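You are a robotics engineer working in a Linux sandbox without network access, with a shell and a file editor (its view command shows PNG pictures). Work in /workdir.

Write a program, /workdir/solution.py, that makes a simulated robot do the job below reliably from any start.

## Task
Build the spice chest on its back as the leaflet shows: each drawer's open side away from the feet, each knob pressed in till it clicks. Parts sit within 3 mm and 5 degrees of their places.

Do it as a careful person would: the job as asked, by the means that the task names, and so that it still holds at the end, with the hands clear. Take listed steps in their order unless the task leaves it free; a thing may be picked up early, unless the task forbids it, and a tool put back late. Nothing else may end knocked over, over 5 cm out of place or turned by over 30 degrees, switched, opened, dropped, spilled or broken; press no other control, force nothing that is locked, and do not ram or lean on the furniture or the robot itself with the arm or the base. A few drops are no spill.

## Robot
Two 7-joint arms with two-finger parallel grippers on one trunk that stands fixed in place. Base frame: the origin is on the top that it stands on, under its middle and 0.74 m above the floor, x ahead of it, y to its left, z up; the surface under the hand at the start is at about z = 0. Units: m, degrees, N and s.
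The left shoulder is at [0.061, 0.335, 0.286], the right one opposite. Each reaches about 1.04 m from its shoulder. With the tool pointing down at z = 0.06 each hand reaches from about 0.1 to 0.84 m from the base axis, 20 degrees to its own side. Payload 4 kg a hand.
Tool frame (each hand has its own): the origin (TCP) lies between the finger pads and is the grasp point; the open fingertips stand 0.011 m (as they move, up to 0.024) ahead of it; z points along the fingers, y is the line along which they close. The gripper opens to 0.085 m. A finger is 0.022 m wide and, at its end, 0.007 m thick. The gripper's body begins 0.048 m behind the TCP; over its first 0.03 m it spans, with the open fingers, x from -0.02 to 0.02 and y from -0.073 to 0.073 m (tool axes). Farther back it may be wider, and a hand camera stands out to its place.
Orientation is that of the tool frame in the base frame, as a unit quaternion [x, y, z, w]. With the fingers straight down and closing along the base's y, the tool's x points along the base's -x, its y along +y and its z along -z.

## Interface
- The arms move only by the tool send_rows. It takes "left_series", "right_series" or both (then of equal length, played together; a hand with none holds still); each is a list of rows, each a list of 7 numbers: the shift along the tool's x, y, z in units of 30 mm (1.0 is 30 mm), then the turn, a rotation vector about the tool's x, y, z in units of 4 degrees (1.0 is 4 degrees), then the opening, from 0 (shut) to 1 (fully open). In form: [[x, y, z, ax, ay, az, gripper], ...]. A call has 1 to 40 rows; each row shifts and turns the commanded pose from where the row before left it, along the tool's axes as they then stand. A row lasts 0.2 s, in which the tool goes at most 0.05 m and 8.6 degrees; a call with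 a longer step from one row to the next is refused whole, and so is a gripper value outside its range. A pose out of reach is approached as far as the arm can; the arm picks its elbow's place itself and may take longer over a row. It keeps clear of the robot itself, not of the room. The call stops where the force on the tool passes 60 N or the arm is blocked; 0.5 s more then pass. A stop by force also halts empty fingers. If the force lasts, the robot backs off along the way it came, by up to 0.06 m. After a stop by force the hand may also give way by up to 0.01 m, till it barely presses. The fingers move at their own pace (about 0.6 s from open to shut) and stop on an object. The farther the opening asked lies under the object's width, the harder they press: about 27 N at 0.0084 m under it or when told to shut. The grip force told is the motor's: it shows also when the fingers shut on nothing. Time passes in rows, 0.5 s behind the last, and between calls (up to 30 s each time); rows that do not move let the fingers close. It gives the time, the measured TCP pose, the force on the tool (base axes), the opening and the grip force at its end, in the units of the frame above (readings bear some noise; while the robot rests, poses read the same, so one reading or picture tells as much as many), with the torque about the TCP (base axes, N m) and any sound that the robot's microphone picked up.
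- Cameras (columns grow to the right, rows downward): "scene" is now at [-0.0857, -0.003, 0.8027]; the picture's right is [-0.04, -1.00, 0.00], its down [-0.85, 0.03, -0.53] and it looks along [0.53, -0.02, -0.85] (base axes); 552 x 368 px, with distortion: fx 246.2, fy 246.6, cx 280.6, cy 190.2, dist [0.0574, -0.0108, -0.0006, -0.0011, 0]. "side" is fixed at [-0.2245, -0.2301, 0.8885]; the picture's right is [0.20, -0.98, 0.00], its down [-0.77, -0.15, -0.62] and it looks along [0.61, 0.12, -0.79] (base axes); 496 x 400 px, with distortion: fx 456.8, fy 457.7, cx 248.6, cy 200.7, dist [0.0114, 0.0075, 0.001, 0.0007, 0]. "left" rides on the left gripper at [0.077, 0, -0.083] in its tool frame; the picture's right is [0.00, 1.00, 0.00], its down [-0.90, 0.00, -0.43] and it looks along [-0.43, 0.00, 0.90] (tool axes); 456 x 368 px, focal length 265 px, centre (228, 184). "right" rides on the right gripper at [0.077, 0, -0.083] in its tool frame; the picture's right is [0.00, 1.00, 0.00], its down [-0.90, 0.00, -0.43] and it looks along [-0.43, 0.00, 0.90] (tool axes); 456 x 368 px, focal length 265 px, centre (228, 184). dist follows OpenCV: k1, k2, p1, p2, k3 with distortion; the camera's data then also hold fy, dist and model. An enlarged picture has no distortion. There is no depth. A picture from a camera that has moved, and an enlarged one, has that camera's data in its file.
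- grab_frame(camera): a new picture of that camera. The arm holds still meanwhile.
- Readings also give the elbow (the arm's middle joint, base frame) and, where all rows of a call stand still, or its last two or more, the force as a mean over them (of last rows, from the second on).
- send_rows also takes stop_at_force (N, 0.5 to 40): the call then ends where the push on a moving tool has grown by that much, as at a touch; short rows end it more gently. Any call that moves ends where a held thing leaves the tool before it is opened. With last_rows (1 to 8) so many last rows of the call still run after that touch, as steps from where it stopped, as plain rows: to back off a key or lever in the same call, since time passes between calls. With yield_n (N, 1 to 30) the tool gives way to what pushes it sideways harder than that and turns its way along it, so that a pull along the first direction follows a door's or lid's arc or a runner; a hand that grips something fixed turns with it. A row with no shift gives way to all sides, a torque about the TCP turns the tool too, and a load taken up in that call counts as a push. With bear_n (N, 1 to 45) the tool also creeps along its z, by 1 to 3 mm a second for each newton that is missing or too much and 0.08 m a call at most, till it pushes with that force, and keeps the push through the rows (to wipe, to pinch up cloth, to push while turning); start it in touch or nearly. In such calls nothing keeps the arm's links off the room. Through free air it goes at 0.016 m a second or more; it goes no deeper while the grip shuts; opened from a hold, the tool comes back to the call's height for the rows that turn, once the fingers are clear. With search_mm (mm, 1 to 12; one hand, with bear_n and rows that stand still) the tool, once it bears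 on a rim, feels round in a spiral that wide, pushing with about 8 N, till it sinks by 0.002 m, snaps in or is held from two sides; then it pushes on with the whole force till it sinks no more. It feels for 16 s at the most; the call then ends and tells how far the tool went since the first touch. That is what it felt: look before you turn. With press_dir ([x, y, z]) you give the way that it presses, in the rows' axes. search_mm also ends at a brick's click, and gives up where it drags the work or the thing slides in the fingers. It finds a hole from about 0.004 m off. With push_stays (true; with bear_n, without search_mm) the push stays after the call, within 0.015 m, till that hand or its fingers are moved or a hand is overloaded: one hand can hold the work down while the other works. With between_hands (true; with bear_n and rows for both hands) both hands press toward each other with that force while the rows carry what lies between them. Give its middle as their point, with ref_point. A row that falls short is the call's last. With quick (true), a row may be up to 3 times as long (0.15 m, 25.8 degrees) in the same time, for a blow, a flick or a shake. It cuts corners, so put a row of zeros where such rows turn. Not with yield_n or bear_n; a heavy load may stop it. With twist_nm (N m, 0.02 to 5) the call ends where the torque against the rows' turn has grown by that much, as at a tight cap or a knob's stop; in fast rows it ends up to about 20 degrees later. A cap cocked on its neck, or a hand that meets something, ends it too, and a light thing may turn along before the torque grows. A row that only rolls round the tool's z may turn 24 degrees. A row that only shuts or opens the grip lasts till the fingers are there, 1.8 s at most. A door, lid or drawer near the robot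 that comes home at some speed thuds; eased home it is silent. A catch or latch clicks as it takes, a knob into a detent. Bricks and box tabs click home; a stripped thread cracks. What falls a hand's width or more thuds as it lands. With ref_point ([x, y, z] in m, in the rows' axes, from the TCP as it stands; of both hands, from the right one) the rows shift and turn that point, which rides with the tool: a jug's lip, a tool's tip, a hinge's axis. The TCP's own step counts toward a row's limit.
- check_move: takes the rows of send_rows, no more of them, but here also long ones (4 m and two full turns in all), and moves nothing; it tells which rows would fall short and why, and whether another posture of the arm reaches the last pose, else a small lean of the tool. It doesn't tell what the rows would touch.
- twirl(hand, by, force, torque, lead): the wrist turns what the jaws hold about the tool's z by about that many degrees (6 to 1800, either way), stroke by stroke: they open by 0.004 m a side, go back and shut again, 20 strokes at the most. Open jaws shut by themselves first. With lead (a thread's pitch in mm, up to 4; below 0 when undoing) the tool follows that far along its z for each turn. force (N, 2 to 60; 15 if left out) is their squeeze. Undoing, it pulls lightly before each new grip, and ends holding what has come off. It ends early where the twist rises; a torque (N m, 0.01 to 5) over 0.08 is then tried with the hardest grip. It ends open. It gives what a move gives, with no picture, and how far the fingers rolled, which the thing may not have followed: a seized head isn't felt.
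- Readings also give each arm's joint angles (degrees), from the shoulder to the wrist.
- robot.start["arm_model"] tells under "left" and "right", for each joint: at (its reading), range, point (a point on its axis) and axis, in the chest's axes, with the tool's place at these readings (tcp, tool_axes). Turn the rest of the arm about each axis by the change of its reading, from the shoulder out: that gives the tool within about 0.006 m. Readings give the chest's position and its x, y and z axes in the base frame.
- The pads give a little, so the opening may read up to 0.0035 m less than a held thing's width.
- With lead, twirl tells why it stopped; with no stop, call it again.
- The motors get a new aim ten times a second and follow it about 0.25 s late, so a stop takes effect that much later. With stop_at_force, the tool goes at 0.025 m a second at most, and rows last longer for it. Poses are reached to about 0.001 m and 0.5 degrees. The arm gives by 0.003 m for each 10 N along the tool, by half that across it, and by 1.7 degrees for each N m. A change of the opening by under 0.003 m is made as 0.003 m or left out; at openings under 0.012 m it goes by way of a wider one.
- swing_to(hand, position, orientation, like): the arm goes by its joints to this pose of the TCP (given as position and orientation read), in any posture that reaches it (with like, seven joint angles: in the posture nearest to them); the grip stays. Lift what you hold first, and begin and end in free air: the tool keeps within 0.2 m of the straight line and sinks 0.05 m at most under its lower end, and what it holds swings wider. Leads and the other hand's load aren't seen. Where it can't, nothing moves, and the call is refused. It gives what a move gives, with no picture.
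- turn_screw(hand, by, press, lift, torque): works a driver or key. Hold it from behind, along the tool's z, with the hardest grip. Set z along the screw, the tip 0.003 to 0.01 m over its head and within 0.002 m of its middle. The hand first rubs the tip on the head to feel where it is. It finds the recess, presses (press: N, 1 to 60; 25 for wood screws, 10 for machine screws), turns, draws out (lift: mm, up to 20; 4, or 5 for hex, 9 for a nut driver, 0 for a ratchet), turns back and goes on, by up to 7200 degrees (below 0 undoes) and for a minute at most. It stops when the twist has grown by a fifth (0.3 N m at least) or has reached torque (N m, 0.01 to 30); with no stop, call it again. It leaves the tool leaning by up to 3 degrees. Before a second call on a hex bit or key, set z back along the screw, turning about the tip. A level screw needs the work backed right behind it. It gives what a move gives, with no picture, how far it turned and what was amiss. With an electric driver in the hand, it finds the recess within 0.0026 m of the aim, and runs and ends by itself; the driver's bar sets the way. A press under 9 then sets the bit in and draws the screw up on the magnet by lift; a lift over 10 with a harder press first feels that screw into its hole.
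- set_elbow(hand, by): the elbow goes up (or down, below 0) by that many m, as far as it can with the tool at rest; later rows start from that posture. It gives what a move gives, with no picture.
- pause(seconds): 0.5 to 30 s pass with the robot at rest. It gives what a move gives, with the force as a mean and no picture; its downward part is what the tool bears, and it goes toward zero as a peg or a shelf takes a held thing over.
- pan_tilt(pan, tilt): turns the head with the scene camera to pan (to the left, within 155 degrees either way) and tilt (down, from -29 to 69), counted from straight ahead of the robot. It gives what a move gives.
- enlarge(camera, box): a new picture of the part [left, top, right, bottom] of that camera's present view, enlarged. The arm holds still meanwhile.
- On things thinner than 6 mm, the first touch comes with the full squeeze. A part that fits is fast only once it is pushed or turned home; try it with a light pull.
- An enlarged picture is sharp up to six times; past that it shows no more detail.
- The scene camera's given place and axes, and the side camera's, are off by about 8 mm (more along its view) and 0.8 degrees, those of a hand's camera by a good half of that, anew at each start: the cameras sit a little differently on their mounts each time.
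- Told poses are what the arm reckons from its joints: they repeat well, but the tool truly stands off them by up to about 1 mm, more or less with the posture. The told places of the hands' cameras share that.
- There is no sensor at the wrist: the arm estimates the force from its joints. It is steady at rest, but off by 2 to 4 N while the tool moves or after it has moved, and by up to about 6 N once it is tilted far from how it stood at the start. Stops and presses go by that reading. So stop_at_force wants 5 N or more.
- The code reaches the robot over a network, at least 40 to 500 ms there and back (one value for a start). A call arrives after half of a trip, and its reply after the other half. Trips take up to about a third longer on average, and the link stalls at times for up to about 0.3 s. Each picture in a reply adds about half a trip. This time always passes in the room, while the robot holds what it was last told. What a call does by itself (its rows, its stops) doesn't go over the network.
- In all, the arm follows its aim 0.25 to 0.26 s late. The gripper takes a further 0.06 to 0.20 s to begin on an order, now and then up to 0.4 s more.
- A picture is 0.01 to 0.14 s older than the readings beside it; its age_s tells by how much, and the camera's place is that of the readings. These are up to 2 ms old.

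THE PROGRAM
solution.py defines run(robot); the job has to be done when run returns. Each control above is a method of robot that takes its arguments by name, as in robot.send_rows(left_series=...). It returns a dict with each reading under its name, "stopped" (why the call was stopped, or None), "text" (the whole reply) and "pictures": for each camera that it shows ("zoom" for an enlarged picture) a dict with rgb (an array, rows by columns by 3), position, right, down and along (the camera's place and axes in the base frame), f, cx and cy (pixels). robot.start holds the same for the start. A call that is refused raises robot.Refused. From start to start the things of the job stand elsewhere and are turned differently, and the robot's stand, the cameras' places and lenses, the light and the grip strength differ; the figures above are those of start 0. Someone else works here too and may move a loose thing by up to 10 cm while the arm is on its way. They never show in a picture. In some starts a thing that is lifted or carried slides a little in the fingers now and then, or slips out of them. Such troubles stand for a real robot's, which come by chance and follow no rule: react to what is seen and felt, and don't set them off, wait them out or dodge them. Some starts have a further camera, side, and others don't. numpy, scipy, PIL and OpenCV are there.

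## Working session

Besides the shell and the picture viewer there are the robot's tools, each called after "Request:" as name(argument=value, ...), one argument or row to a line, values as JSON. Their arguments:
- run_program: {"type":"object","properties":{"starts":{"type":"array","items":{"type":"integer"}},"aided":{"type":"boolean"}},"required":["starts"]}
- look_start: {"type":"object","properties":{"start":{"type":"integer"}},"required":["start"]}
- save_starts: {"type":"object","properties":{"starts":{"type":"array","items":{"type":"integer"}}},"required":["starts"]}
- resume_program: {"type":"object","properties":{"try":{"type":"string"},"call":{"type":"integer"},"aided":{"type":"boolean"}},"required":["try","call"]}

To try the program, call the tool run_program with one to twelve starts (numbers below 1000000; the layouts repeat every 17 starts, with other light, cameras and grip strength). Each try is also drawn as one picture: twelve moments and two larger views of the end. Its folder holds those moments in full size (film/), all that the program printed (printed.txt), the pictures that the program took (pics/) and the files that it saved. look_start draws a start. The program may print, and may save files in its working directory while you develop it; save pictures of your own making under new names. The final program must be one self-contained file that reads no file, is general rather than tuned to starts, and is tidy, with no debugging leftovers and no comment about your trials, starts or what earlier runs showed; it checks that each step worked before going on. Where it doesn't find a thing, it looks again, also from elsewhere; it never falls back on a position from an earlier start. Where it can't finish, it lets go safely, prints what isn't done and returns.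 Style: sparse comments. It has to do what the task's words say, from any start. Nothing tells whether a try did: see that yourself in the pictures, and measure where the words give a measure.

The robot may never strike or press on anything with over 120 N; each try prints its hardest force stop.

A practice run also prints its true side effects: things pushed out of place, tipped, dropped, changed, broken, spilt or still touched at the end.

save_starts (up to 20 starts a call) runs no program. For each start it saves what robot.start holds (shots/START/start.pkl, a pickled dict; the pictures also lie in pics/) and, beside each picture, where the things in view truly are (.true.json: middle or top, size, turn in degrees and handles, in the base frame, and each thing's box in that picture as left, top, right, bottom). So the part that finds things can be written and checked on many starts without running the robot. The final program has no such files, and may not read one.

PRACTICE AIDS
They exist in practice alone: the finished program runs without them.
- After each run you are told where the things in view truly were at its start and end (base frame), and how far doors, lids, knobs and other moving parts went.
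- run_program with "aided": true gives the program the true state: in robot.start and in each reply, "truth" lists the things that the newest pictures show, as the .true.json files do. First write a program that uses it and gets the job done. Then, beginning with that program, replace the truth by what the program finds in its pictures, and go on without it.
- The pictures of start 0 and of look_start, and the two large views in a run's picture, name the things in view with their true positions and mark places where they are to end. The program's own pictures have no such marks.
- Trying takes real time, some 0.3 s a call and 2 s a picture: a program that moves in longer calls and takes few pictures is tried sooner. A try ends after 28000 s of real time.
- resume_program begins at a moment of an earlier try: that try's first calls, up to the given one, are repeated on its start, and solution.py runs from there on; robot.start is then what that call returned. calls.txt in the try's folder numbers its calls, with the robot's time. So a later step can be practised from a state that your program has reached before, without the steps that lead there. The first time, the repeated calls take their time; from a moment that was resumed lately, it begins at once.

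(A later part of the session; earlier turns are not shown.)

```bash
cd /workdir && cat src/h_grip.py
```

```text
# ---------------------------------------------------------------- choosing how to take a part

Grip = collections.namedtuple('Grip', 'cost T hold width opening rough', defaults=(False,))
Way = collections.namedtuple('Way', 'arm grip q stopover meeting', defaults=(None, None))
HOVER = 0.06
RELEASE = 0.007


def upright_grips(shape):
    """Grips on the top of a standing part; each with the tool's pose in the part's frame. Rolled ones only shift it."""
    depth = 0.02 if shape in BOARDS else 0.015
    for yaw, pitch, roll, offset in itertools.product((0, 90, 180, 270), (0, 15, -15, 30, -30, 45, -45), (0, 10, -10),
                                                      (0, 0.03, -0.03, 0.05, -0.05)):
        span, width = shape.half[1::-1] * (1, 2) if yaw % 180 else shape.half[:2] * (1, 2)
        if width < 0.08 and (not offset or span > 0.08) and not (roll and (shape in BOARDS or yaw % 180)):
            sine = np.sin(np.radians(pitch))
            tip = spin('z', yaw) @ shift(0.008 * sine - offset, 0, DEPTH - depth + 0.003 * abs(sine))
            T, settled = (tip @ facing(0, pitch, angle) @ shift(z=-fingertip(width)) for angle in (roll, roll / 2))
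            cost = abs(pitch) / 15 + abs(roll) / 2 + abs(offset) / 0.006 + 2 * bool(yaw % 180)
            opening = min(width + (0.03 if roll else 0.02), FULL_OPENING)
            yield Grip(cost, T, inv(settled), width + 0.002 * bool(roll), opening, bool(roll))


def knob_grips():
    """Grips on a lying knob. Those that show its peg to the camera can set it in; the rough ones only shift it."""
    across = itertools.product((48, 40, 55, 32, 15, 0, -20, -40, -55), (0, 8, -8, 15, -15), [0], [0])
    skewed = itertools.product(range(-60, 61, 15), (0, 14, -14), (20, -20, 40, -40, 65, -65, 90), [0])
    offside = itertools.product((0, 10, -10), [0], (0, 20, -20, 40, -40, 65, -65, 90), (0.006, -0.006))
    for (lean, roll, skew, aside), flip in itertools.product(list(across) + list(skewed) + list(offside), (0, 180)):
        sine, rolled, skewing = abs(np.sin(np.radians((lean, roll, skew))))
        low = aside or 0.005 * np.clip(lean / 25, -1, 1)
        ahead = (0.0084 - (0.011 - low * np.sign(lean)) * sine - 0.02 * rolled) / np.cos(np.radians(lean))
        width = 0.02 + 0.012 * skewing
        if ahead > 0.0025:
            T = spin('y', 78) @ shift(0.009 * skewing ** 2) @ facing(180 + skew, -lean, roll * bool(skew))
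            T = T @ shift(low, 0, min(ahead, 0.008) - fingertip(width)) @ spin('z', flip)
            rough = bool(skew or flip or lean < 30)
            cost = abs(roll) / 6 + (4 + abs(lean) / 30 + 2 * skewing + bool(aside) if rough else abs(lean - 48) / 20)
            yield Grip(cost, spin('z', 0 if skew else roll) @ T, inv(T), width, width + 0.014, rough)


def rescue_grips(shape):
    """Rough grips from all sides on a fallen board or drawer; a board counts as held by its upper half."""
    pad = np.array(list(itertools.product(np.linspace(-0.01, 0.01, 11), [0], np.arange(-0.001, -0.03, -0.002))))
    skin, overturns = shape.skin(0.004), [np.eye(4), about_middle(spin('y', 180))][:1 + (shape in BOARDS)]
    for jaws, angle in itertools.product((spin('z', 90), np.eye(4), spin('x', 90)), range(0, 360, 15)):
        frame = shape.bounds.T @ jaws @ spin('y', angle)
        width, X = 2 * abs(frame[:3, 1]) @ shape.half, apply(inv(frame), skin)
        if width > 0.081 or shape in BOARDS and frame[2, 2] > 0.01:
            continue
        for aside, depth in itertools.product(np.arange(-0.084, 0.085, 0.012), (0.006, 0.011, 0.018)):
            tip = frame @ shift(aside, 0, X[abs(X[:, 0] - aside) < 0.011, 2].min(initial=1) + depth)
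            touching = apply(tip, pad)[shape.bounds.distance(apply(tip, pad)) < 0]
            if len(touching) > (20 if shape in BOARDS else 45):
                cost = 3 + norm(touching.mean(0) - frame[:3, 3]) / 0.04 + 60 / len(touching) + (width > 0.07)
                for overturn, flip in itertools.product(overturns, (0, 180)):
                    T = tip @ shift(z=-fingertip(width)) @ spin('z', flip)
                    yield Grip(cost, overturn @ T, inv(T), width, min(round(width + 0.02, 3), FULL_OPENING), True)


def knob_rescue_grips():
    for turn, angle, aside, ahead, flip in itertools.product(range(0, 360, 30), range(180, 361, 15), (0, 0.005, -0.005),
                                                             (0.003, 0.007), (0, 180)):
        T = spin('y', angle) @ shift(aside, 0, ahead - fingertip(0.02)) @ spin('z', flip)
        yield Grip(5 + abs(angle - 282) / 20 - ahead / 0.004, spin('z', turn) @ T, inv(T), 0.02, 0.034, True)


@functools.lru_cache(None)
def grips_of(shape, rescue=False):
    if shape is KNOB:
        grips = knob_rescue_grips() if rescue else knob_grips()
    else:
        grips = rescue_grips(shape) if rescue else upright_grips(shape)
    return sorted(grips, key=lambda grip: grip.cost)


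def lowest(shape, T):
    return shape.bounds.moved(T).corners()[:, 2].min()


def lift_of(thing):
    return 0.045 if thing.shape is KNOB else max(0.12 - lowest(thing.shape, thing.T), 0.05)


def alike(shape, T):
    """The poses in which the part looks the same."""
    turns = range(0, 360, 15) if shape is KNOB else (0, 180) if shape in BOARDS[1:] else (0,)
    return [T @ spin('z', turn) for turn in turns]


def hands_apart(one, other):
    """The room between two hands, each given by its pose and opening."""
    a, b = hand_spheres(one[1]), hand_spheres(other[1])
    return (norm(apply(one[0], a[:, :3])[:, None] - apply(other[0], b[:, :3]), axis=2) - a[:, 3:4] - b[:, 3] - b[:, 4]).min()


class Planner(Surveyor):
    def reachable(self, arm, thing, pairs, left_out=()):
        """For each pair of a pose of the part and a grip, the posture from which to take it, or None."""
        found, lift = [None] * len(pairs), lift_of(thing) * (self.other(arm).held is not thing)
        for opening in {grip.opening for _, grip in pairs}:
            chosen = [i for i, (_, grip) in enumerate(pairs) if grip.opening == opening]
            tools = [pairs[i][0] @ pairs[i][1].T for i in chosen]
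            paths = [[T @ shift(z=-HOVER), T @ shift(z=-HOVER / 2), T, raised(T, lift / 2), raised(T, lift)] for T in tools]
            for i, Q in zip(chosen, self.postures(arm, paths, opening, left_out)):
                found[i] = None if Q is None else Q[0]
        return found

    def open_grips(self, thing):
        """The rescue grips for which the hand has room: the best ones, and unlike each other."""
        grips, boxes = grips_of(thing.shape, True), [box for box in self.boxes() if box.distance(thing.middle) < 0.3]
        tools, free = thing.T @ np.array([grip.T for grip in grips]), []
        for width, opening in {(grip.width, grip.opening) for grip in grips}:
            chosen = np.flatnonzero((tools[:, 2, 2] < -0.35) & [grip.width == width for grip in grips])
            tips = [(x, y * (width / 2 + 0.004), fingertip(width)) for x in (-0.011, 0.011) for y in (-1, 1)]
            chosen = chosen[apply_each(tools[chosen], np.array(tips))[..., 2].min(1) > 0.0012]
            hand = hand_spheres(opening)
            X = apply_each(tools[chosen], hand[:, :3])
            room = np.min([X[..., 2] + 0.001] + [box.distance(X) for box in boxes], axis=0)
            free += list(chosen[(room - hand[:, 3] - hand[:, 4] * self.busy.caution).min(1) > 0])
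        kept = []
        for i in sorted(free, key=lambda i: grips[i].cost + 4 * tools[i, 2, 2]):
            if len(kept) < 100 and (norm((tools[kept] - tools[i])[:, :3] * (1, 1, 1, 20), axis=(1, 2)) > 0.4).all():
                kept.append(i)
        return [grips[i]._replace(cost=grips[i].cost + 4 + 4 * tools[i, 2, 2]) for i in kept]

    def hidden(self, thing, tool):
        """Whether other things hide the top of the part from the camera of a hand at this pose."""
        X, eye = apply(thing.T, thing.shape.skin()), apply(tool, CAMERA[:3, 3])
        X = X[X[:, 2] > X[:, 2].max() - 0.02]
        return np.any([box.hides(eye, X) for box in self.boxes(thing)], axis=0).mean() > 0.25

    def picks(self, thing, rescue=False):
        """The ways to take the part, the best first; grips like those that have failed come last."""
        grips, picks = self.open_grips(thing) if rescue else grips_of(thing.shape), []
        T = lying(*thing.T[:2, 3], heading(-thing.T[:3, 2])) if thing.shape is KNOB and not rescue else thing.T
        for arm in [arm for arm in self.arms if not arm.held]:
            for grip, q in zip(grips, self.reachable(arm, thing, [(T, grip) for grip in grips])):
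                failures = sum(max(np.divide(gap(grip.T, other), (0.02, 20))) < 1 for other in thing.failures)
                if q is not None:
                    cost = grip.cost + strain(q) + self.crossing(arm, q) + 0.5 * (arm is not self.busy) + 2 * failures
                    picks.append((cost, Way(arm, grip, q)))
        return sorted(picks, key=lambda pick: pick[0])

    def shortfall(self, thing, tool, width, most):
        """How far above its place the hand has to let go of the part for want of room, or None if too far."""
        hand, rises = hand_spheres(width + RELEASE), np.arange(0, most, 0.002)
        X = apply(tool, hand[:, :3]) + rises[:, None, None] * (0, 0, 1)
        boxes = [box for box in self.boxes(thing) if box.distance(tool[:3, 3]) < 0.4]
        room = np.min([X[..., 2]] + [box.distance(X) for box in boxes], axis=0) - hand[:, 3] - hand[:, 4]
        return next((rise for rise, least in zip(rises, room.min(1)) if least > 0), None)

    def landings(self, arm, thing, hold, width, goals):
        """The goals to which the part so held can be brought: cost, goal, and the posture above it."""
        options = []
        for goal in goals:
            T, level = goal @ inv(hold), lowest(thing.shape, goal)
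            rise = self.shortfall(thing, T, width, 0.034 if thing.shape is not KNOB and level > FLOOR / 2 else 0.005)
            if rise is not None:
                above = (0.165 if thing.shape is KNOB else 0.13) - level
                options.append((rise, goal, [raised(T, above), raised(T, (above + rise) / 2), raised(T, rise)]))
        paths = self.postures(arm, [path for _, _, path in options], width + RELEASE, (thing,)) if options else []
        return sorted(((rise / 0.01 + strain(Q[0]) + 0.1 * abs(Q[0, 6]) + 0.3 * abs(Q[0, 4]), goal, Q[0])
                       for (rise, goal, _), Q in zip(options, paths) if Q is not None), key=lambda each: each[0])

    def direct(self, thing, picks, goals):
        """The best pick that can also be landed at one of the goals: its cost, the way and the goal."""
        best, landings = (np.inf, None, None), {}
        for cost, way in picks:
            if cost < best[0]:
                key = way.arm, way.grip.hold.tobytes()
                if key not in landings:
                    landings[key] = self.landings(way.arm, thing, way.grip.hold, way.grip.width, goals)
                for extra, goal, _ in landings[key][:1]:
                    best = min(best, (cost + extra, way, goal), key=lambda each: each[0])
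        return best

    def free_places(self, thing, tilt=0):
        """The roomiest poses in which the part stands, or lies on its side, within the ground that the kit covers."""
        T = lying(0, 0, 0) if thing.shape is KNOB else about_middle(spin('x', tilt))
        T = raised(T, -lowest(thing.shape, T) * bool(tilt))
        spots = [(x, y) for x in np.arange(0.15, 0.7, 0.025) for y in np.arange(-0.45, 0.6, 0.025)
                 if cv2.pointPolygonTest(self.ground, (x, y), True) > 0.01]
        places = np.array([(x, y, yaw) for x, y in spots for yaw in range(0, 360, 30)])
        poses = rigids(Rotation.from_euler('z', places[:, 2:], degrees=True), places * (1, 1, 0)) @ T
        X = apply_each(poses, thing.shape.skin(0.05))
        room = np.min([box.distance(X) for box in self.boxes(thing)]
                      + [norm((X - arm.base)[..., :2], axis=2) - 0.12 for arm in self.arms], axis=(0, 2))
        kept = []
        for i in np.argsort(0.1 * norm(poses[:, :3, 3] - self.chest.middle, axis=1) - np.minimum(room, 0.07)):
            if room[i] > 0.02 and len(kept) < 64 and (norm((places[kept] - places[i]) / (0.08, 0.08, 45), axis=1) > 1).all():
                kept.append(i)
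        return list(poses[kept])

    def stopovers(self, thing, goals):
        """Poses on the top from which the part can be brought to a goal with a good grip."""
        poses = self.free_places(thing)
        usable = np.zeros(len(poses), bool)
        for arm, grip in itertools.product(self.arms, grips_of(thing.shape)[:3]):
            if poses and self.landings(arm, thing, grip.hold, grip.width, goals):
                postures = self.reachable(arm, thing, [(T, grip) for T in poses], (thing,))
                usable |= [q is not None and strain(q) < 0.3 for q in postures]
        return [T for T, good in zip(poses, usable) if good] or poses

    def meeting(self, thing, giver, grip):
        """The posture in which a hand with this grip best offers the part to the other hand, with its cost."""
        taker, best, first = self.other(giver), (np.inf, None), inv(grip.hold)
        seconds = [second for second in grips_of(thing.shape) if all(
            hands_apart((first, grip.width + RELEASE), (second.T @ shift(z=-back), second.opening)) > 0.008 for back in (0, 0.03))]
        poses = rigids(Rotation.random(6000, CHANCE), CHANCE.uniform((0.3, -0.15, 0.2), (0.65, 0.2, 0.4), (6000, 3)))
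        for second in seconds[:3]:
            tools = poses @ first, poses @ second.T
            ease = np.min([T[:, :3, 2] @ (0.3, -0.6 * arm.side, -0.75) for arm, T in zip((giver, taker), tools)], axis=0)
            paths = [[[T @ shift(z=-HOVER), T] for T in each[np.argsort(-ease)[:80]]] for each in tools]
            offers = self.postures(giver, paths[0], grip.width + RELEASE, (thing,), apply(grip.hold, thing.shape.skin()))
            for P, Q in zip(offers, self.postures(taker, paths[1], second.opening, (thing,))):
                if P is not None and Q is not None and second.cost / 3 + strain(P[1]) + strain(Q[1]) < best[0]:
                    if taker.room(Q, second.opening, [], giver.spheres(P[1], False)).min() > 0.03:
                        best = (second.cost / 3 + strain(P[1]) + strain(Q[1]), P[1])
        return best

    def plan(self, thing, goals):
        """How to take the part, and a stopover on the top or a change of hands if that is wanted for a better grip."""
        stopovers, held = None, any(arm.held is thing for arm in self.arms)
        for caution, rescue in itertools.product((1.0, 0.5, 0.15), (False,) if held else (False, True)[int(thing.fallen):]):
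            for arm in self.arms:
                arm.caution = caution
            picks = self.picks(thing, rescue)
            cost, way, _ = self.direct(thing, [pick for pick in picks if thing.known and not pick[1].grip.rough], goals)
            if way and cost < min(picks[0][0] + 6, 9):
                return way
            stopovers = stopovers or self.stopovers(thing, goals)
            other_cost, other, stopover = self.direct(thing, picks[:40 if rescue else None], stopovers)
            if other and (not way or other_cost < cost - 2 and not thing.relaid):
                return other._replace(stopover=stopover)
            if way:
                return way
            best = (np.inf, None)
            for cost, way in picks[:30 * (rescue and thing.shape is not KNOB)]:
                if cost < best[0] - 2:
                    extra, q = self.meeting(thing, way.arm, way.grip)
                    best = min(best, (cost + extra, way._replace(meeting=q)), key=lambda each: each[0])
            if best[0] < np.inf:
                return best[1]
        raise Trouble(f'no hand can take a {thing.shape.name} to its place')
```

```bash
cd /workdir && cat src/i_build.py tail_dev.py tail_final.py vv.py build.sh br.sh
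```

```text
# ---------------------------------------------------------------- handling a part

PECKS = np.array([(0, 0), (0, 0), (1, 0), (-1, 0), (0, 1), (0, -1), (2, 0), (-2, 0)])
ON_CARCASS = (0.01, 0.01, 0.0005, 0.001, 0.001, 0.2)


class Handler(Planner):
    def held_boxes(self):
        return [box for arm in self.arms if arm.held for box in arm.held.boxes()]

    def gauge_hold(self, arm, views):
        """Measures how the part sits in the fingers, in which it may have slid and turned."""
        shape, centre, boxes = arm.held.shape, shift(z=fingertip(arm.opening) - 0.01), self.boxes()
        if shape is KNOB:
            shape, doubt, spans, blur = PINCHED_KNOB, (0.002, 0.0005, 0.002, 0.01, 0.1, 0.001), (0.006, 0.006, 30), 0.0005
        else:
            turns = 0.012 + 0.02 * abs(arm.hold[1, :3]) - 0.008 * abs(arm.hold[1, [1, 2, 0]])
            doubt, spans, blur = np.r_[0.003, 0.003, 0.003, turns], (0.02, 0.02, 20), 0.0015
        T, share = fit(shape, arm.T @ arm.hold, views, boxes, 0.002, doubt, slack=0.0005)
        first = share  #dev
        if share < 0.85:
            slides = np.array(list(itertools.product(*[np.linspace(-span, span, 21) for span in spans])))
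            slides = rigids(Rotation.from_euler('y', slides[:, 2:], degrees=True), slides[:, [0, 2, 1]] * (1, 0, 1))
            other = sharpest(shape, arm.T @ centre @ slides @ inv(centre) @ arm.hold, views, boxes, blur)
            other = fit(shape, other, views, boxes, 2 * blur, doubt, slack=0.0005)
            T, share = other if other[1] > share + 0.12 else (T, share)
        self.log('hold', len(views), share, untwist(inv(arm.T @ arm.hold) @ T) * (1000, 1000, 1000, 57, 57, 57), first)
        if share > 0.45:
            arm.hold, arm.held.T = inv(arm.T) @ T, T
        return share

    def sight(self, arm, thing):
        """Measures the part from where the hand hovers, and forgets it if it is not there."""
        shape, boxes, giver = thing.shape, self.boxes(thing), self.other(arm)
        self.follow(arm, [], rest=1)
        view = self.look(arm.name, shape.bounds.moved(thing.T).corners(0.02))
        if thing.fallen:
            T, share = fit(shape, thing.T, [view], boxes, 0.003, np.multiply(FREE, 0.3), slack=0.0008)
        elif shape is KNOB:
            starts = [knob.T for knob in find_knobs([view], boxes) if norm(knob.middle - thing.middle) < 0.02]
            starts.append(slide(KNOB, thing.T, [view], boxes, 0.004, 8))
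            T, share = max((fit(KNOB, T, [view], boxes, 0.0015, LYING) for T in starts), key=lambda each: each[1])
        else:
            T, share = settle(shape, levelled(thing.T, thing.T[2, 3]), [view], boxes, 0.006 if shape in BOARDS else 0.012)
        empty = emptiness(shape, T, [view], boxes)[0]
        self.log('sight', share, empty, untwist(inv(thing.T) @ T) * (1000, 1000, 1000, 57, 57, 57))
        if share > (0.6 if shape is KNOB else 0.45) + empty:
            thing.T = T
            giver.hold = inv(giver.T) @ T
        elif giver.held is not thing:
            self.forget(thing)
            raise Trouble(f'a {shape.name} is not where it was')

    def pick(self, thing, arm, grip, q):
        """Takes the part from where it is, be that the other hand; False if it stands otherwise than planned for."""
        planned, giver = thing.T, self.other(arm)
        poses = [T for T in viewpoints(thing.middle, [0.22], (0, 20, -15)) if not self.hidden(thing, T)]
        watcher = self.hidden(thing, arm.forward(q[None])[0][0]) and (self.visit(poses, [arm]) or self.visit(poses))
        thing.failures.append(grip.T)
        if not watcher:
            self.travel(arm, q, grip.opening)
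        self.sight(watcher or arm, thing)
        distance, angle = gap(planned, thing.T)
        if distance > 0.005 or angle > 8:
            thing.failures.pop()
            return False
        if watcher:
            self.travel(arm, q, grip.opening)
        T = thing.T @ grip.T
        self.centre(arm, T @ shift(z=-0.035), (0, 0, 0.035))
        self.feel(arm, T)
        if gap(arm.T, T)[0] < 0.003:
            self.open(arm, 0)
        self.log('grip', arm.opening, grip.width, untwist(inv(T) @ arm.T) * (1000, 1000, 1000, 57, 57, 57))
        least = 0.016 if thing.shape is KNOB else grip.width - 0.004 - 0.005 * grip.rough
        if not least < arm.opening < grip.width + 0.003:
            self.open(arm, grip.opening)
            self.move(arm, T @ shift(z=-HOVER))
            if giver.held is not thing:
                self.forget(thing)
            raise Trouble(f'the {arm.name} hand did not get hold of a {thing.shape.name}')
        thing.failures.pop()
        lift = lift_of(thing)
        arm.held, arm.hold = thing, grip.hold
        if giver.held is thing:
            self.let_go(giver)
            self.move(giver, giver.T @ shift(z=-HOVER))
        else:
            self.move(arm, raised(T, lift))
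        return True

    def let_go(self, arm):
        arm.held = None
        self.open(arm, arm.opening + RELEASE + 0.002)

    def land(self, arm, goals):
        """Brings the held part above the best of the goals, and returns that."""
        landings = self.landings(arm, arm.held, arm.hold, arm.opening, goals)
        if not landings:
            raise NoWay(f'the {arm.name} hand cannot bring the {arm.held.shape.name} to its place')
        self.travel(arm, landings[0][2])
        self.follow(arm, [], rest=1)
        return landings[0][1]

    def watch(self, arm):
        """The camera that sees the held part along the line of the jaws: the other hand's, or else the head's."""
        axis = abs(arm.hold[1, :2]).argmax()
        watcher = self.face(arm.held, (1, -1), 0.02, 55, 0.36, [self.other(arm)], axis)
        self.busy = arm
        return watcher.name if watcher else 'scene'

    def set_down(self, arm, goals):
        thing, goal = arm.held, self.land(arm, goals)
        if thing.shape in BOARDS and goal[2, 2] > 0.9:
            side = self.watch(arm)
            views = [self.look(arm.name), self.look(side, thing.shape.bounds.moved(thing.T).corners(0.03))]
            self.gauge_hold(arm, views[:1 + (side != 'scene')])
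        T = goal @ inv(arm.hold)
        self.move(arm, raised(T, 0.025))
        self.sink(arm, T[2, 3] - 0.002, 6, 0.002)
        self.log('set down', (arm.T[:3, 3] - T[:3, 3]) * 1000, arm.force)
        self.let_go(arm)
        thing.T, thing.relaid = goal, True
        self.move(arm, arm.T @ shift(z=-0.04))

    def put_aside(self, arm):
        """Leaves the held part on a free place, or failing that where it is."""
        thing = arm.held
        self.move(arm, raised(arm.T, max(0.125 - lowest(thing.shape, thing.T), 0)))
        for tilt in (0, 90, -90):
            with contextlib.suppress(NoWay):
                return self.set_down(arm, self.free_places(thing, tilt))
        self.sink(arm, arm.T[2, 3] - min(lowest(thing.shape, thing.T), arm.lowest(arm.q[None])), 6)
        self.let_go(arm)
        self.forget(thing)

    def withdraw(self):
        """Empties both hands and takes them up, clear of anything that may have fallen."""
        for arm in sorted(self.arms, key=lambda each: bool(each.held)):
            for _ in range(2):
                with contextlib.suppress(Trouble):
                    if arm.held:
                        self.put_aside(arm)
                    if not self.other(arm).held:
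                        self.rise(arm, 0.22 - arm.lowest(arm.q[None]))
                    break


# ---------------------------------------------------------------- building

class Builder(Handler):
    def see_chest(self, view):
        boxes = self.boxes(self.chest) + self.held_boxes()
        boxes += [Box(box.T, box.half + 0.002) for drawer in self.fitted(*DRAWERS) for box in drawer.boxes()]
        T = slide(CARCASS, levelled(self.chest.T), [view], boxes, 0.006, 2)
        T, share = fit(CARCASS, T, [view], boxes, 0.002, ON_CARCASS)
        self.log('chest', share, T)
        return T if share > 0.55 else None

    def gauge_chest(self, view):
        """Measures the carcass as this camera sees it; what is in it goes along."""
        T = self.see_chest(view)
        if T is None:
            self.doubted.append(self.chest)
            raise Trouble('the carcass is not where it was')
        self.place_chest(T)

    def side_view(self, name, thing):
        """A picture of the part and the carcass, its camera's place made to agree with the carcass."""
        view = self.look(name, np.vstack([each.shape.bounds.moved(each.T).corners(0.012) for each in (thing, self.chest)]))
        T = self.see_chest(view)
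        if T is not None:
            view.told = self.chest.T @ inv(T) @ view.told
        return [view] * (T is not None)

    def gauge(self, arm, side):
        """Measures the carcass and the held part, with the help of a camera at the side if there is one."""
        view = self.look(arm.name)
        self.gauge_chest(view)
        return self.gauge_hold(arm, [view] + (self.side_view(side, arm.held) if side else []))

    def enter(self, arm, level, bevel, depth):
        """Sinks by depth below the level at which the part meets the rim, pushing harder once the bevel leads it."""
        for force in (6, 11):
            self.sink(arm, level - depth, force, 0.001)
            self.log('down', '', (arm.T[2, 3] - level) * 1000, arm.force)
            if not 0.65 * depth > level - arm.T[2, 3] > bevel:
                break
        return level - arm.T[2, 3] > 0.6 * depth

    def slide_in(self, arm, seat):
        """Lowers the held board or drawer into its place, trying a little aside where it catches on the rim."""
        thing, side, hold = arm.held, None, arm.hold
        overhead = (abs(apply(inv(hold), CAMERA[:3, 3])) < thing.shape.half + 0.015)[:2].all()
        for n, peck in enumerate(PECKS):
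            home = lambda: self.chest.T @ seat @ shift(*0.0009 * peck) @ inv(arm.hold)
            if not side and (n or overhead or thing.shape in BOARDS or self.gauge(arm, None) < 0.7
                             or gap(hold, arm.hold)[1] > 2):
                side = self.watch(arm)
                self.gauge(arm, side)
            self.move(arm, raised(home(), DEPTH + 0.009))
            self.follow(arm, [], rest=1)
            self.gauge(arm, side)
            T = home()
            self.centre(arm, raised(T, DEPTH + 0.006), arm.hold[:3, 3])
            self.log('above', arm, seat)
            if self.enter(arm, T[2, 3] + DEPTH, 0.002, 0.009):
                if side:
                    self.gauge(arm, side)
                if gap(T, home())[1] < 1.2 and abs(T[2, 3] - home()[2, 3]) < 0.003:
                    rise = self.shortfall(thing, T, arm.opening, 0.04) or -0.002
                    for force in (10, 12):
                        if arm.T[2, 3] > T[2, 3] + max(rise, 0) + 0.002:
                            self.sink(arm, T[2, 3] + rise, force)
                            self.log('down', '', rise, (arm.T[:3, 3] - T[:3, 3]) * 1000, arm.force)
                    return side
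            self.move(arm, raised(arm.T, T[2, 3] + DEPTH + 0.035 - arm.T[2, 3]))
            self.follow(arm, [], rest=1)
            if side:
                self.gauge(arm, side)
        raise Trouble(f'the {thing.shape.name} does not go in')

    def is_home(self, arm, thing, seat, side):
        """Whether the pictures show the board or drawer down in its place."""
        view, T = self.look(arm.name), self.chest.T @ seat
        self.gauge_chest(view)
        views = [view] + (self.side_view(side, Thing(thing.shape, T)) if side else [])
        return find_seated(thing.shape, self.chest.T @ seat, views, self.boxes(thing))

    def sight_hole(self, hole, view):
        """The camera's place and its line of sight to the middle of the hole; nothing if the hole is partly hidden."""
        boxes = [box for knob in self.fitted(KNOB) for box in knob.boxes()] + self.held_boxes()
        rims = [Box(box.T, box.half + 0.001) for box in self.chest.boxes()]
        T = slide(HOLE, hole, [view], boxes, 0.006, 0)
        T, share = fit(HOLE, T, [view], boxes, 0.0015, (0.005, 0.005, 0.001, 1e-5, 1e-5, 1e-5), slack=0.0003)
        self.log('hole', share, (T[:3, 3] - hole[:3, 3]) * 1000, view.sees(apply(hole, HOLE.points), rims).mean())
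        if share < 0.85 and not view.sees(apply(hole @ shift(z=0.0005), HOLE.points), rims).all():
            return []
        if share < 0.6:
            self.doubted.append(self.chest)
            raise Trouble('a hole is not where it should be')
        return [(view.T[:3, 3], unit(apply(T, (0, 0, DEPTH)) - view.T[:3, 3]))]

    def locate_hole(self, hole, sights):
        """Where the lines of sight meet, near the level of the drawers' fronts."""
        weights = [np.eye(3) - np.outer(way, way) for _, way in sights] + [np.diag((1e-6, 1e-6, 0.03))]
        points = [eye for eye, _ in sights] + [(*hole[:2, 3], RIM)]
        mouth = np.linalg.solve(sum(weights), sum(W @ point for W, point in zip(weights, points)))
        self.log('mouth', mouth * 1000)
        return rigid(hole[:3, :3], mouth - (0, 0, DEPTH))

    def peg_in(self, arm, seat):
        """Sets the held knob's peg in its hole; returns the knob's place as found."""
        hole = self.chest.T @ seat @ shift(z=-DEPTH - STEM)
        close = lambda T, shape: shape.bounds.moved(T).corners(0.005)
        self.gauge_hold(arm, [self.look(arm.name, close(arm.held.T, KNOB))])
        steep = self.sight_hole(hole, self.look(arm.name, close(hole, HOLE)))
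        hole = self.locate_hole(hole, steep)
        home = lambda: hole @ shift(z=DEPTH + STEM) @ inv(arm.hold)
        for peck in PECKS:
            self.move(arm, raised(home(), PEG + 0.007))
            self.follow(arm, [], rest=1)
            view = self.look(arm.name, np.vstack([close(hole, HOLE), close(arm.held.T, KNOB)]))
            self.gauge_hold(arm, [view])
            hole = self.locate_hole(hole, steep + self.sight_hole(hole, view))
            T = shift(*apply(spin('z', heading(view.T[:3, 2])), (*0.0012 * peck, 0))) @ home()
            self.centre(arm, raised(T, PEG + 0.003), apply(arm.hold, (0, 0, -STEM - PEG)))
            self.log('above', arm, seat)
            if self.enter(arm, T[2, 3] + PEG, 0.0006, 0.007):
                return inv(self.chest.T) @ hole @ shift(z=DEPTH + STEM)
        raise Trouble('a knob does not find its hole')

    def thumb(self, spot, travel, force):
        """Presses on the spot with shut fingertips; returns how high they came to rest."""
        poses = [shift(*spot) @ facing(yaw) @ shift(z=-fingertip(0) - 0.02) for yaw in range(0, 360, 30)]
        arm = self.visit(poses, opening=0.0)
        if arm is None:
            raise Trouble('no hand can press there')
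        T = shift(*spot) @ facing(heading(-arm.T[:3, 0])) @ shift(z=-fingertip(0))
        self.centre(arm, raised(T, 0.008), (0, 0, fingertip(0)))
        self.sink(arm, T[2, 3] - travel, force, 0.001)
        height = arm.T[2, 3] - fingertip(0)
        self.log('thumb', (arm.T[:3, 3] - T[:3, 3]) * 1000, arm.force, self.heard)
< truncated lines 286-314 >
...eat)

    def push_home(self, thing, seat):
        """Deals with a part that is in its place already, or part way in; False if it is not."""
        for goal in alike(thing.shape, self.chest.T @ seat) if thing.known else ():
            foot, angle = apply(inv(goal), thing.T[:3, 3]), gap(goal, thing.T)[1]
            if norm(foot[:2]) < 0.0025 and foot[2] < 0.002 and angle < (8 if thing.shape is KNOB else 2):
                thing.seat, thing.T = inv(self.chest.T) @ goal, goal
                return True
            if thing.shape is not KNOB and norm(foot[:2]) < 0.004 and foot[2] < 0.06 and angle < 6 and self.pushes < 4:
                ends = apply(thing.T, [(side * (thing.shape.half[0] - 0.02), 0, DEPTH) for side in (-1, 1)])
                spot = max(ends, key=lambda end: end[2]) if angle > 0.7 else ends.mean(0)
                self.pushes += 1
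                self.thumb(spot, min(spot[2] - RIM + 0.002, np.ptp(ends[:, 2]) + 0.003 + (angle <= 0.7)), 18)
                self.forget(thing)
                return True
        return False

    def advance(self, shape, seat):
        """Does the next thing that brings such a part nearer to its place."""
        distance = lambda thing: norm(thing.middle - apply(self.chest.T @ seat, (0, 0, 0)))
        thing = min(self.loose(shape), key=lambda each: (not each.fallen, not each.relaid, distance(each)))
        if not thing.known and not thing.fallen:
            return self.tell_drawer(thing) if shape in DRAWERS else self.tell_shelves(thing.middle)
        if not any(arm.held for arm in self.arms) and self.push_home(thing, seat):
            return
        way = self.plan(thing, alike(shape, self.chest.T @ seat))
        self.log('plan', shape.name, way.arm.name, way.grip.cost, way.arm.caution,
                 'stopover' * (way.stopover is not None), 'meeting' * (way.meeting is not None))
        if self.pick(thing, way.arm, way.grip, way.q):
            if way.meeting is not None:
                self.travel(way.arm, way.meeting)
                self.gauge_hold(way.arm, [self.look(way.arm.name)])
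            elif way.stopover is not None:
                self.set_down(way.arm, [way.stopover])
            else:
                self.insert(way.arm, seat)

    def install(self, shape, seat):
        troubles, self.pushes = [], 0
        for _ in range(40):
            if self.filled(shape, seat) or len(troubles) > 9:
                break
            try:
                while self.doubted:
                    self.review(self.doubted.pop().middle, shape)
                self.hunt(shape, lambda: self.loose(shape) and not (self.lost and self.missing(shape)))
                self.advance(shape, seat)
            except (Trouble, ValueError) as trouble:
                self.log('TROUBLE', trouble)
                troubles += [trouble] * (4 if isinstance(trouble, NotFound) else 1)
                self.withdraw()
        if not self.filled(shape, seat):
            raise Trouble(f'a {shape.name} is not in its place' + ''.join(f': {last}' for last in troubles[-1:]))

    def prepare(self):
        for arm in self.arms:
            self.move(arm, raised(arm.T, max(0.36 - arm.T[2, 3], 0)))
        for _ in range(2):
            with contextlib.suppress(Trouble):
                return self.take_stock()
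            self.log('TROUBLE', 'survey')
        self.take_stock()

    def retire(self):
        self.withdraw()
        for arm in self.arms:
            with contextlib.suppress(Trouble):
                self.park(arm)


import io, os, pickle, sys, traceback
np.set_printoptions(suppress=True, linewidth=200, precision=2)
SHAPES = {s.name: s for s in (CARCASS, EASEL, KNOB, RACK, BLOCK) + BOARDS + DRAWERS}
class Spy:
    def __init__(s, robot):
        s._r = robot; s.start = dict(robot.start); s.Refused = robot.Refused; s.n = 0; s.last = robot.start
    def __getattr__(s, name):
        def f(**a):
            s.n += 1
            try: reply = getattr(s._r, name)(**a)
            except s.Refused as e:
                s.n -= 1; note('REFUSED', name, str(e)[:200]); raise
            if 'clock' in reply: s.last = reply
            if reply.get('stopped') or reply.get('heard'): note('  call', s.n, name, brief(reply['text']))
            return reply
        return f
LOGFILE = open('log.txt', 'w')
def note(*a): print(*a, file=LOGFILE, flush=True)
def brief(text): return ' '.join(l for l in text.split('\n') if not l.startswith(('left_', 'right_', 'chest', 'head', 'clock', 'left joints', 'right joints'))).replace('; the commanded pose is now the measured one', '')[:300]
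def tellT(shape, T): return ((Thing(shape, T).middle * 1000).round(0).tolist(), round(heading(T[:3, 0])), round(np.degrees(np.arccos(np.clip(T[2, 2], -1, 1)))))
def setting(name, default=None): return open('/workdir/' + name).read().strip() if os.path.exists('/workdir/' + name) else default
pack = lambda k, x: cv2.imencode('.png', np.ascontiguousarray(x))[1] if k == 'rgb' else cv2.imencode('.png', (x * 5000).astype(np.uint16))[1] if k == 'clear' else x
class Dev(Builder):
    def finish(s, first):
        for n, (shape, seat) in list(enumerate(STEPS))[first:int(setting('dev_last', 99))]:
            s.log('step', n); s.install(shape, seat)
        s.retire()
    views = []; states = {}; reviews = []
    def look(s, *a, **k):
        v = super().look(*a, **k)
        s.views.append((s.robot.n, {k: pack(k, x) for k, x in v.__dict__.items() if k not in ('image', 'camera', 'fingers')}, v.camera.name, [(b_.T, b_.half) for b_ in v.fingers])); return v
    def truth(s, camera):
        tr = s.robot.grab_frame(camera=camera)['truth']; return tr['things'] if isinstance(tr, dict) else tr
    def state(s):
        return dict(things=[(t.shape.name, {k: v for k, v in t.__dict__.items() if k != 'shape'}) for t in s.things], cameras={n: dict(c.__dict__) for n, c in s.cameras.items()},
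                    ground=getattr(s, 'ground', None), n=s.robot.n, grips=[a.grip for a in s.arms], busy=s.arms.index(s.busy))
    def log(s, what, *a):
        aided = 'truth' in s.robot.start
        if what == 'TROUBLE' and not isinstance(a[0], (Trouble, str)): traceback.print_exc(file=LOGFILE)
        if what == 'review': s.reviews.append((s.robot.n, a, s.state()))
        if what == 'step': s.states[a[0]] = pickle.dumps(s.state()); pickle.dump(s.states, open('states.pkl', 'wb'))
        if what in ('above', 'done'):
            if not aided or not os.path.exists('/workdir/dev_truth'): return
            arm, seat = a
            tr = s.truth(arm.name)
            ch = [t for t in tr if 'carcass' in t['name']]
            if not ch: return
            C = flat(*ch[0]['centre'][:2], ch[0]['yaw']); P = C @ seat
            tr = [t for t in tr if 'carcass' not in t['name']]
            t = max(tr, key=lambda t: t['centre'][2] - 5 * norm(np.array(t['centre'][:2]) - P[:2, 3]))
            a = (t['name'], apply(inv(P), t['centre']) * 1000, (t['yaw'] - heading(P[:3, 0]) + 90) % 180 - 90, t.get('tilt'))
        if what == 'seek':
            a = (a[0].name, tellT(a[0], a[1])) + a[2:]
        if what in ('review', 'TROUBLE') and aided and s.lost:
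            a += ('lost', [(t.shape.name, tellT(t.shape, t.T)) for t in s.lost])
            if what == 'review': a += tuple((t['name'], t['centre'], t['yaw'], t.get('tilt')) for t in s.truth('scene') if any(x.shape.name in t['name'] for x in s.lost))
        if what == 'chest': a = (a[0], a[1][:3, 3] * 1000, heading(a[1][:3, 0]))
        if what == 'down': a = a[1:]
        if what == 'route':
            if a[1]: return
            a = (a[0].name, 'NONE', np.degrees(a[0].q).round(), np.degrees(a[2]).round(), a[0].T[:3, 3], s.room(a[0], a[0].q[None], a[0].opening, load=a[0].load(), parked=False))
        if what == 'swept':
            if a[1][0] < 0.005 and not a[4]: return
            a = (a[0].name, np.round(a[1], 3), np.degrees(a[0].q).round(), np.degrees(a[2]).round(), brief(a[3]))
        note(f'[{s.robot.n} {s.robot.last["clock"]:.0f}s]', what, *[round(float(x), 4) if isinstance(x, (float, np.floating)) else x for x in a])
def run(robot):
    spy = Spy(robot); resumed = robot.start['clock'] > 1
    if resumed:
        folder, step = open('/workdir/dev_resume').read().split()[:2]
        st = pickle.loads(pickle.load(open(f'/workdir/runs/{folder}/states.pkl', 'rb'))[int(step)])
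        spy.start['pictures'] = {n: dict(f=1, cx=0, cy=0, rgb=np.zeros((2, 2, 3))) for n in st['cameras']}
    b = Dev(spy); globals()["LOG"] = b.log
    try:
        if resumed:
            for n, c in st['cameras'].items(): b.cameras[n].__dict__.update(c)
            for name, d in st['things']:
                t = Thing(SHAPES[name], d['T']); t.__dict__.update(d); t.known = t.known or (t.shape not in DRAWERS and 'failures' not in d); b.things.append(t)
            b.easel, b.chest = b.things[:2]; b.unknown = []; b.ground = st['ground']; spy.n = st['n']; b.busy = b.arms[st['busy']]
            for arm, g in zip(b.arms, st['grips']): arm.grip = g
            if os.path.exists('/workdir/dev_hook.py'): exec(open('/workdir/dev_hook.py').read(), globals(), locals())
            b.finish(int(step))
        else:
            b.prepare(); b.finish(0)
    except Exception:
        traceback.print_exc(file=LOGFILE); print(traceback.format_exc()[-200:])
    note('calibration', [(untwist(c.mount) * (1000, 1000, 1000, 57, 57, 57)).round(2) for c in b.cameras.values()])
    out = {'views': b.views}
    out['reviews'] = b.reviews
    out['cameras'] = {n: c.__dict__ for n, c in b.cameras.items()}
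    out['things'] = [(t.shape.name, t.T, t.seat) for t in b.things]
    pickle.dump(out, open('views.pkl', 'wb'))
    print('clock', b.robot.last['clock'], 'calls', b.robot.n, 'pictures', len(b.views), 'MB', __import__('resource').getrusage(0).ru_maxrss // 1024)


def run(robot):
    builder = Builder(robot)
    try:
        builder.prepare()
        for shape, seat in STEPS:
            builder.install(shape, seat)
    except Exception as error:
        print('Stopped:', error)
    builder.retire()
    left = [shape.name for shape, seat in STEPS if not builder.filled(shape, seat)]
    print('Not fitted: ' + ', '.join(left) if left else 'The spice chest is built.')
from core import *
import pickle,glob,sys,time
from PIL import Image
def loadv(path):
    d=pickle.load(open(path+'/views.pkl','rb')); cams={}
    for n,c in d['cameras'].items():
        cams[n]=Camera.__new__(Camera); cams[n].__dict__.update(c)
    views=[]
    for tag,vd,name,fing in d['views']:
        v=View.__new__(View); v.__dict__.update(vd); v.rgb=cv2.imdecode(vd['rgb'],-1); v.clear=cv2.imdecode(vd['open'],-1).astype(np.float32)*9 if 'open' in vd else cv2.imdecode(vd['clear'],-1).astype(np.float32)/5000
        v.image=cv2.GaussianBlur(v.rgb.astype(np.float32),(0,0),0.7); v.camera=cams[name]; v.fingers=[Box(*b) for b in fing]; v.tag=tag
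        views.append(v)
    return d,cams,views
def overlay(v,items,boxes=(),k=2,reach=0.0005,shade=True):
    im=(v.rgb*(.6+.4*v.mask()[...,None]) if shade else v.rgb).astype(np.uint8); im=cv2.resize(im,None,fx=k,fy=k,interpolation=cv2.INTER_CUBIC)
    for shape,T in items:
        o=observe(shape,T,v,boxes,reach)
        if o is None: continue
        px=v.project(apply(T,o[0])); e=abs(((px-o[1])*o[2]).sum(1)); sl=max(0.8,0.0003*v.f/norm(v.T[:3,3]-T[:3,3]))
        for p,ok,ee in zip(px,o[3],e):
            cv2.circle(im,tuple(((p+.5)*k-.5).round().astype(int)),1,(0,255,0) if ok and ee<sl else (255,0,255) if ok else (0,0,255),-1)
    return im
def sheet(ims,cols,path='/tmp/m.png'):
    h=max(i.shape[0] for i in ims); w=max(i.shape[1] for i in ims); rows=-(-len(ims)//cols)
    out=np.zeros((rows*h,cols*w,3),np.uint8)
    for n,i in enumerate(ims): out[n//cols*h:n//cols*h+i.shape[0],n%cols*w:n%cols*w+i.shape[1]]=i
    Image.fromarray(out).save(path)
import json,os
def truth_of(start):
    out={}
    for f in glob.glob(f'/workdir/shots/{start%17}/pics/*.true.json'):
        for t in json.load(open(f))['things']: out[(t['name'],tuple(t['centre']))]=t
    return list(out.values())
SH={s.name: s for s in (CARCASS, EASEL, KNOB, RACK, BLOCK) + BOARDS + DRAWERS}
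def things_of(d):
    out=[]
    for n,T,seat in d['things']:
        t=Thing(SH[n],T); t.seat=seat; out.append(t)
    return out
def wire(im,v,shape,T,col=(0,255,255),k=1):
    for box in shape.boxes:
        c=v.project(box.moved(T).corners())
        for i in range(8):
            for j in (1,2,4):
                if not i&j: cv2.line(im,tuple((c[i]*k).round().astype(int)),tuple((c[i|j]*k).round().astype(int)),col,1)
    return im
def tell(shape,T):
    th=Thing(shape,T); return (th.middle*1000).round(0).tolist(), round(heading(T[:3,0])), round(np.degrees(np.arccos(np.clip(T[2,2],-1,1))))
def picv(folder,name,cams,cam,opening):
    j=json.load(open(f'{folder}/pics/{name}.json')); j=j.get('camera',j)
    pic=dict(j,rgb=np.array(Image.open(f'{folder}/pics/{name}.png').convert('RGB')))
    return View(pic,cams[cam],np.array([[9,9,9,.01]]),opening)
def state_cams(folder,step):
    st=pickle.loads(pickle.load(open(folder+'/states.pkl','rb'))[step]); cams={}
    for n,c in st['cameras'].items():
        cams[n]=Camera.__new__(Camera); cams[n].__dict__.update(c)
    return st,cams
#!/bin/bash
cd /workdir; cat src/[a-i]_*.py > core.py; cat core.py "$@" > solution.py
#!/bin/bash
# br.sh folder: only the notable lines
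python3 - "$@" <<'P'
import sys,re
for f in sys.argv[1:]:
    L=open(f'/workdir/runs/{f}/log.txt').read().split('\n'); print('==',f); pecks=0; out=[]
    for l in L:
        m=re.match(r'\[(\d+) (\d+)s\] (\w+) ?(.*)',l)
        if not m:
            if l.strip() and not l.startswith(('  call','calib')) and not re.match(r' *[~^]',l): print(l[:170])
            elif re.search('thud|pop|blocked|60 N|REFUSED|fell short',l): print(l[:120])
            continue
        n,t,w,r=m.groups(); nums=[float(x) for x in re.findall(r'-?\d+\.?\d*(?:e-?\d+)?',r)]
        show=w=='block' and nums[0]<.75 and int(n)>58 or w in('TROUBLE','review','seek','route','swept') or w=='plan' and ('stopover' in r or 'meeting' in r or ' 1.0 ' not in r+' ' )
        show|= w=='hold' and (nums[1]<.62 or max(map(abs,nums[2:5]))>3.5) or w=='chest' and nums[0]<.7 or w=='home' and (nums[0]<.65 or max(map(abs,nums[1:4]))>1.7) or w=='sight' and (nums[0]<.6 or nums[1]>.1 or max(map(abs,nums[2:4]))>4) or w=='hole' and nums[0]<.8 or w=='retrace' and ('False' in r or nums[0]<.5) or w=='thumb' and 'snap' not in r
        if w=='step': step=r; pecks=0
        if w=='near': last=r
        if w=='down': pecks+=1
        if w=='step' or w=='done': pass
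        if w=='down' and 'step' in dir():
            z=nums[0]
            if '[' not in r.split(' [')[0] and len(nums)==4 and z>(-4.2 if int(step)>8 else -5.4): show=True
        if show: print(f'{n}/{step if "step" in dir() else ""}',w,r[:150])
    print('last',[l for l in L if l.startswith('[')][-1][:80])
P
```

```bash
cd /workdir && sed -n 284,316p src/i_build.py; cat ed.py; cat t_div.py | head -40; ls runs/026_start33 runs/028_start37 runs/028_start34
```

```text
        height = arm.T[2, 3] - fingertip(0)
        self.log('thumb', (arm.T[:3, 3] - T[:3, 3]) * 1000, arm.force, self.heard)
        self.move(arm, raised(T, 0.04))
        return height

    def click(self, seat):
        """Presses a knob that stands in its hole till it clicks."""
        top = apply(self.chest.T @ seat, (0, 0, 0.007))
        for force in (25, 32, 40):
            if self.heard.rfind('snap') <= self.heard.rfind('pop'):
                self.thumb(top, 0.012, force)
        return self.heard.rfind('snap') > self.heard.rfind('pop')

    def insert(self, arm, seat):
        thing, self.heard = arm.held, ''
        seat = inv(self.chest.T) @ self.land(arm, alike(thing.shape, self.chest.T @ seat))
        if thing.shape is KNOB:
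            seat = self.peg_in(arm, seat)
        else:
            side = self.slide_in(arm, seat)
        self.let_go(arm)
        self.move(arm, raised(arm.T, max(0.06, 0.16 - arm.T[2, 3])))
        home = False
        try:
            home = self.click(seat) if thing.shape is KNOB else self.is_home(arm, thing, seat, side)
        finally:
            if not home:
                self.forget(thing)
        if home:
            thing.seat, thing.T = seat, self.chest.T @ seat
        self.log('done', arm, seat)

    def push_home(self, thing, seat):
def sub(path, old, new, count=1):
    path='/workdir/src/'+path if '/' not in path else path
    s=open(path).read(); assert old in s, (path, old[:70]); open(path,'w').write(s.replace(old,new,count))

def between(path,a,b,new):
    p='/workdir/src/'+path; s=open(p).read(); i=s.index(a); j=s.index(b,i) if b else len(s); open(p,'w').write(s[:i]+new+s[j:])
from vv import *
import re
for f in sorted(glob.glob(sys.argv[1])):
    if not os.path.exists(f+'/views.pkl'): continue
    d=pickle.load(open(f+'/views.pkl','rb')); L=open(f+'/log.txt').read().split('\n')
    chest=d['things'][1][1]
    for step,name in ((2,'wide divider'),(3,'narrow divider')):
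        on=False; seq=[]; n=None
        for l in L:
            m=re.match(r'\[(\d+) \d+s\] (\w+) ?(.*)',l)
            if not m: continue
            if m[2]=='step': on=int(m[3])==step
            if on and m[2]=='near': seq.append('|')
            if on and m[2]=='plan': seq=[]; arm=m[3].split()[2]
            if on and m[2]=='down' and len(re.findall(r'\[',m[3]))==1: seq.append(str(round(float(m[3].split()[0]),1))); n=int(m[1])
        seat=[s for nm,T,s in d['things'] if nm==name and s is not None]
        if not seat or n is None: continue
        vs=[v for v in d['views'] if v[0]<n]; hand=[v for v in vs if v[2]==arm][-1]; side=vs[-1]
        P=chest@seat[0]; tool=inv(P)@hand[1]['tool']
        print(f[5:],name[:4],'seatx.y',round(seat[0][1,0]),'tool x',tool[:3,0].round(1),side[2],(apply(inv(P),side[1]['told'][:3,3])).round(2),' '.join(seq).replace('| |',''))
runs/026_start33:
calls.txt
film
film.png
log.txt
pics
printed.txt
solution.py
views.pkl

runs/028_start34:
calls.txt
film
film.png
log.txt
pics
printed.txt
solution.py
states.pkl

runs/028_start37:
calls.txt
film
film.png
log.txt
pics
printed.txt
solution.py
states.pkl
views.pkl
```

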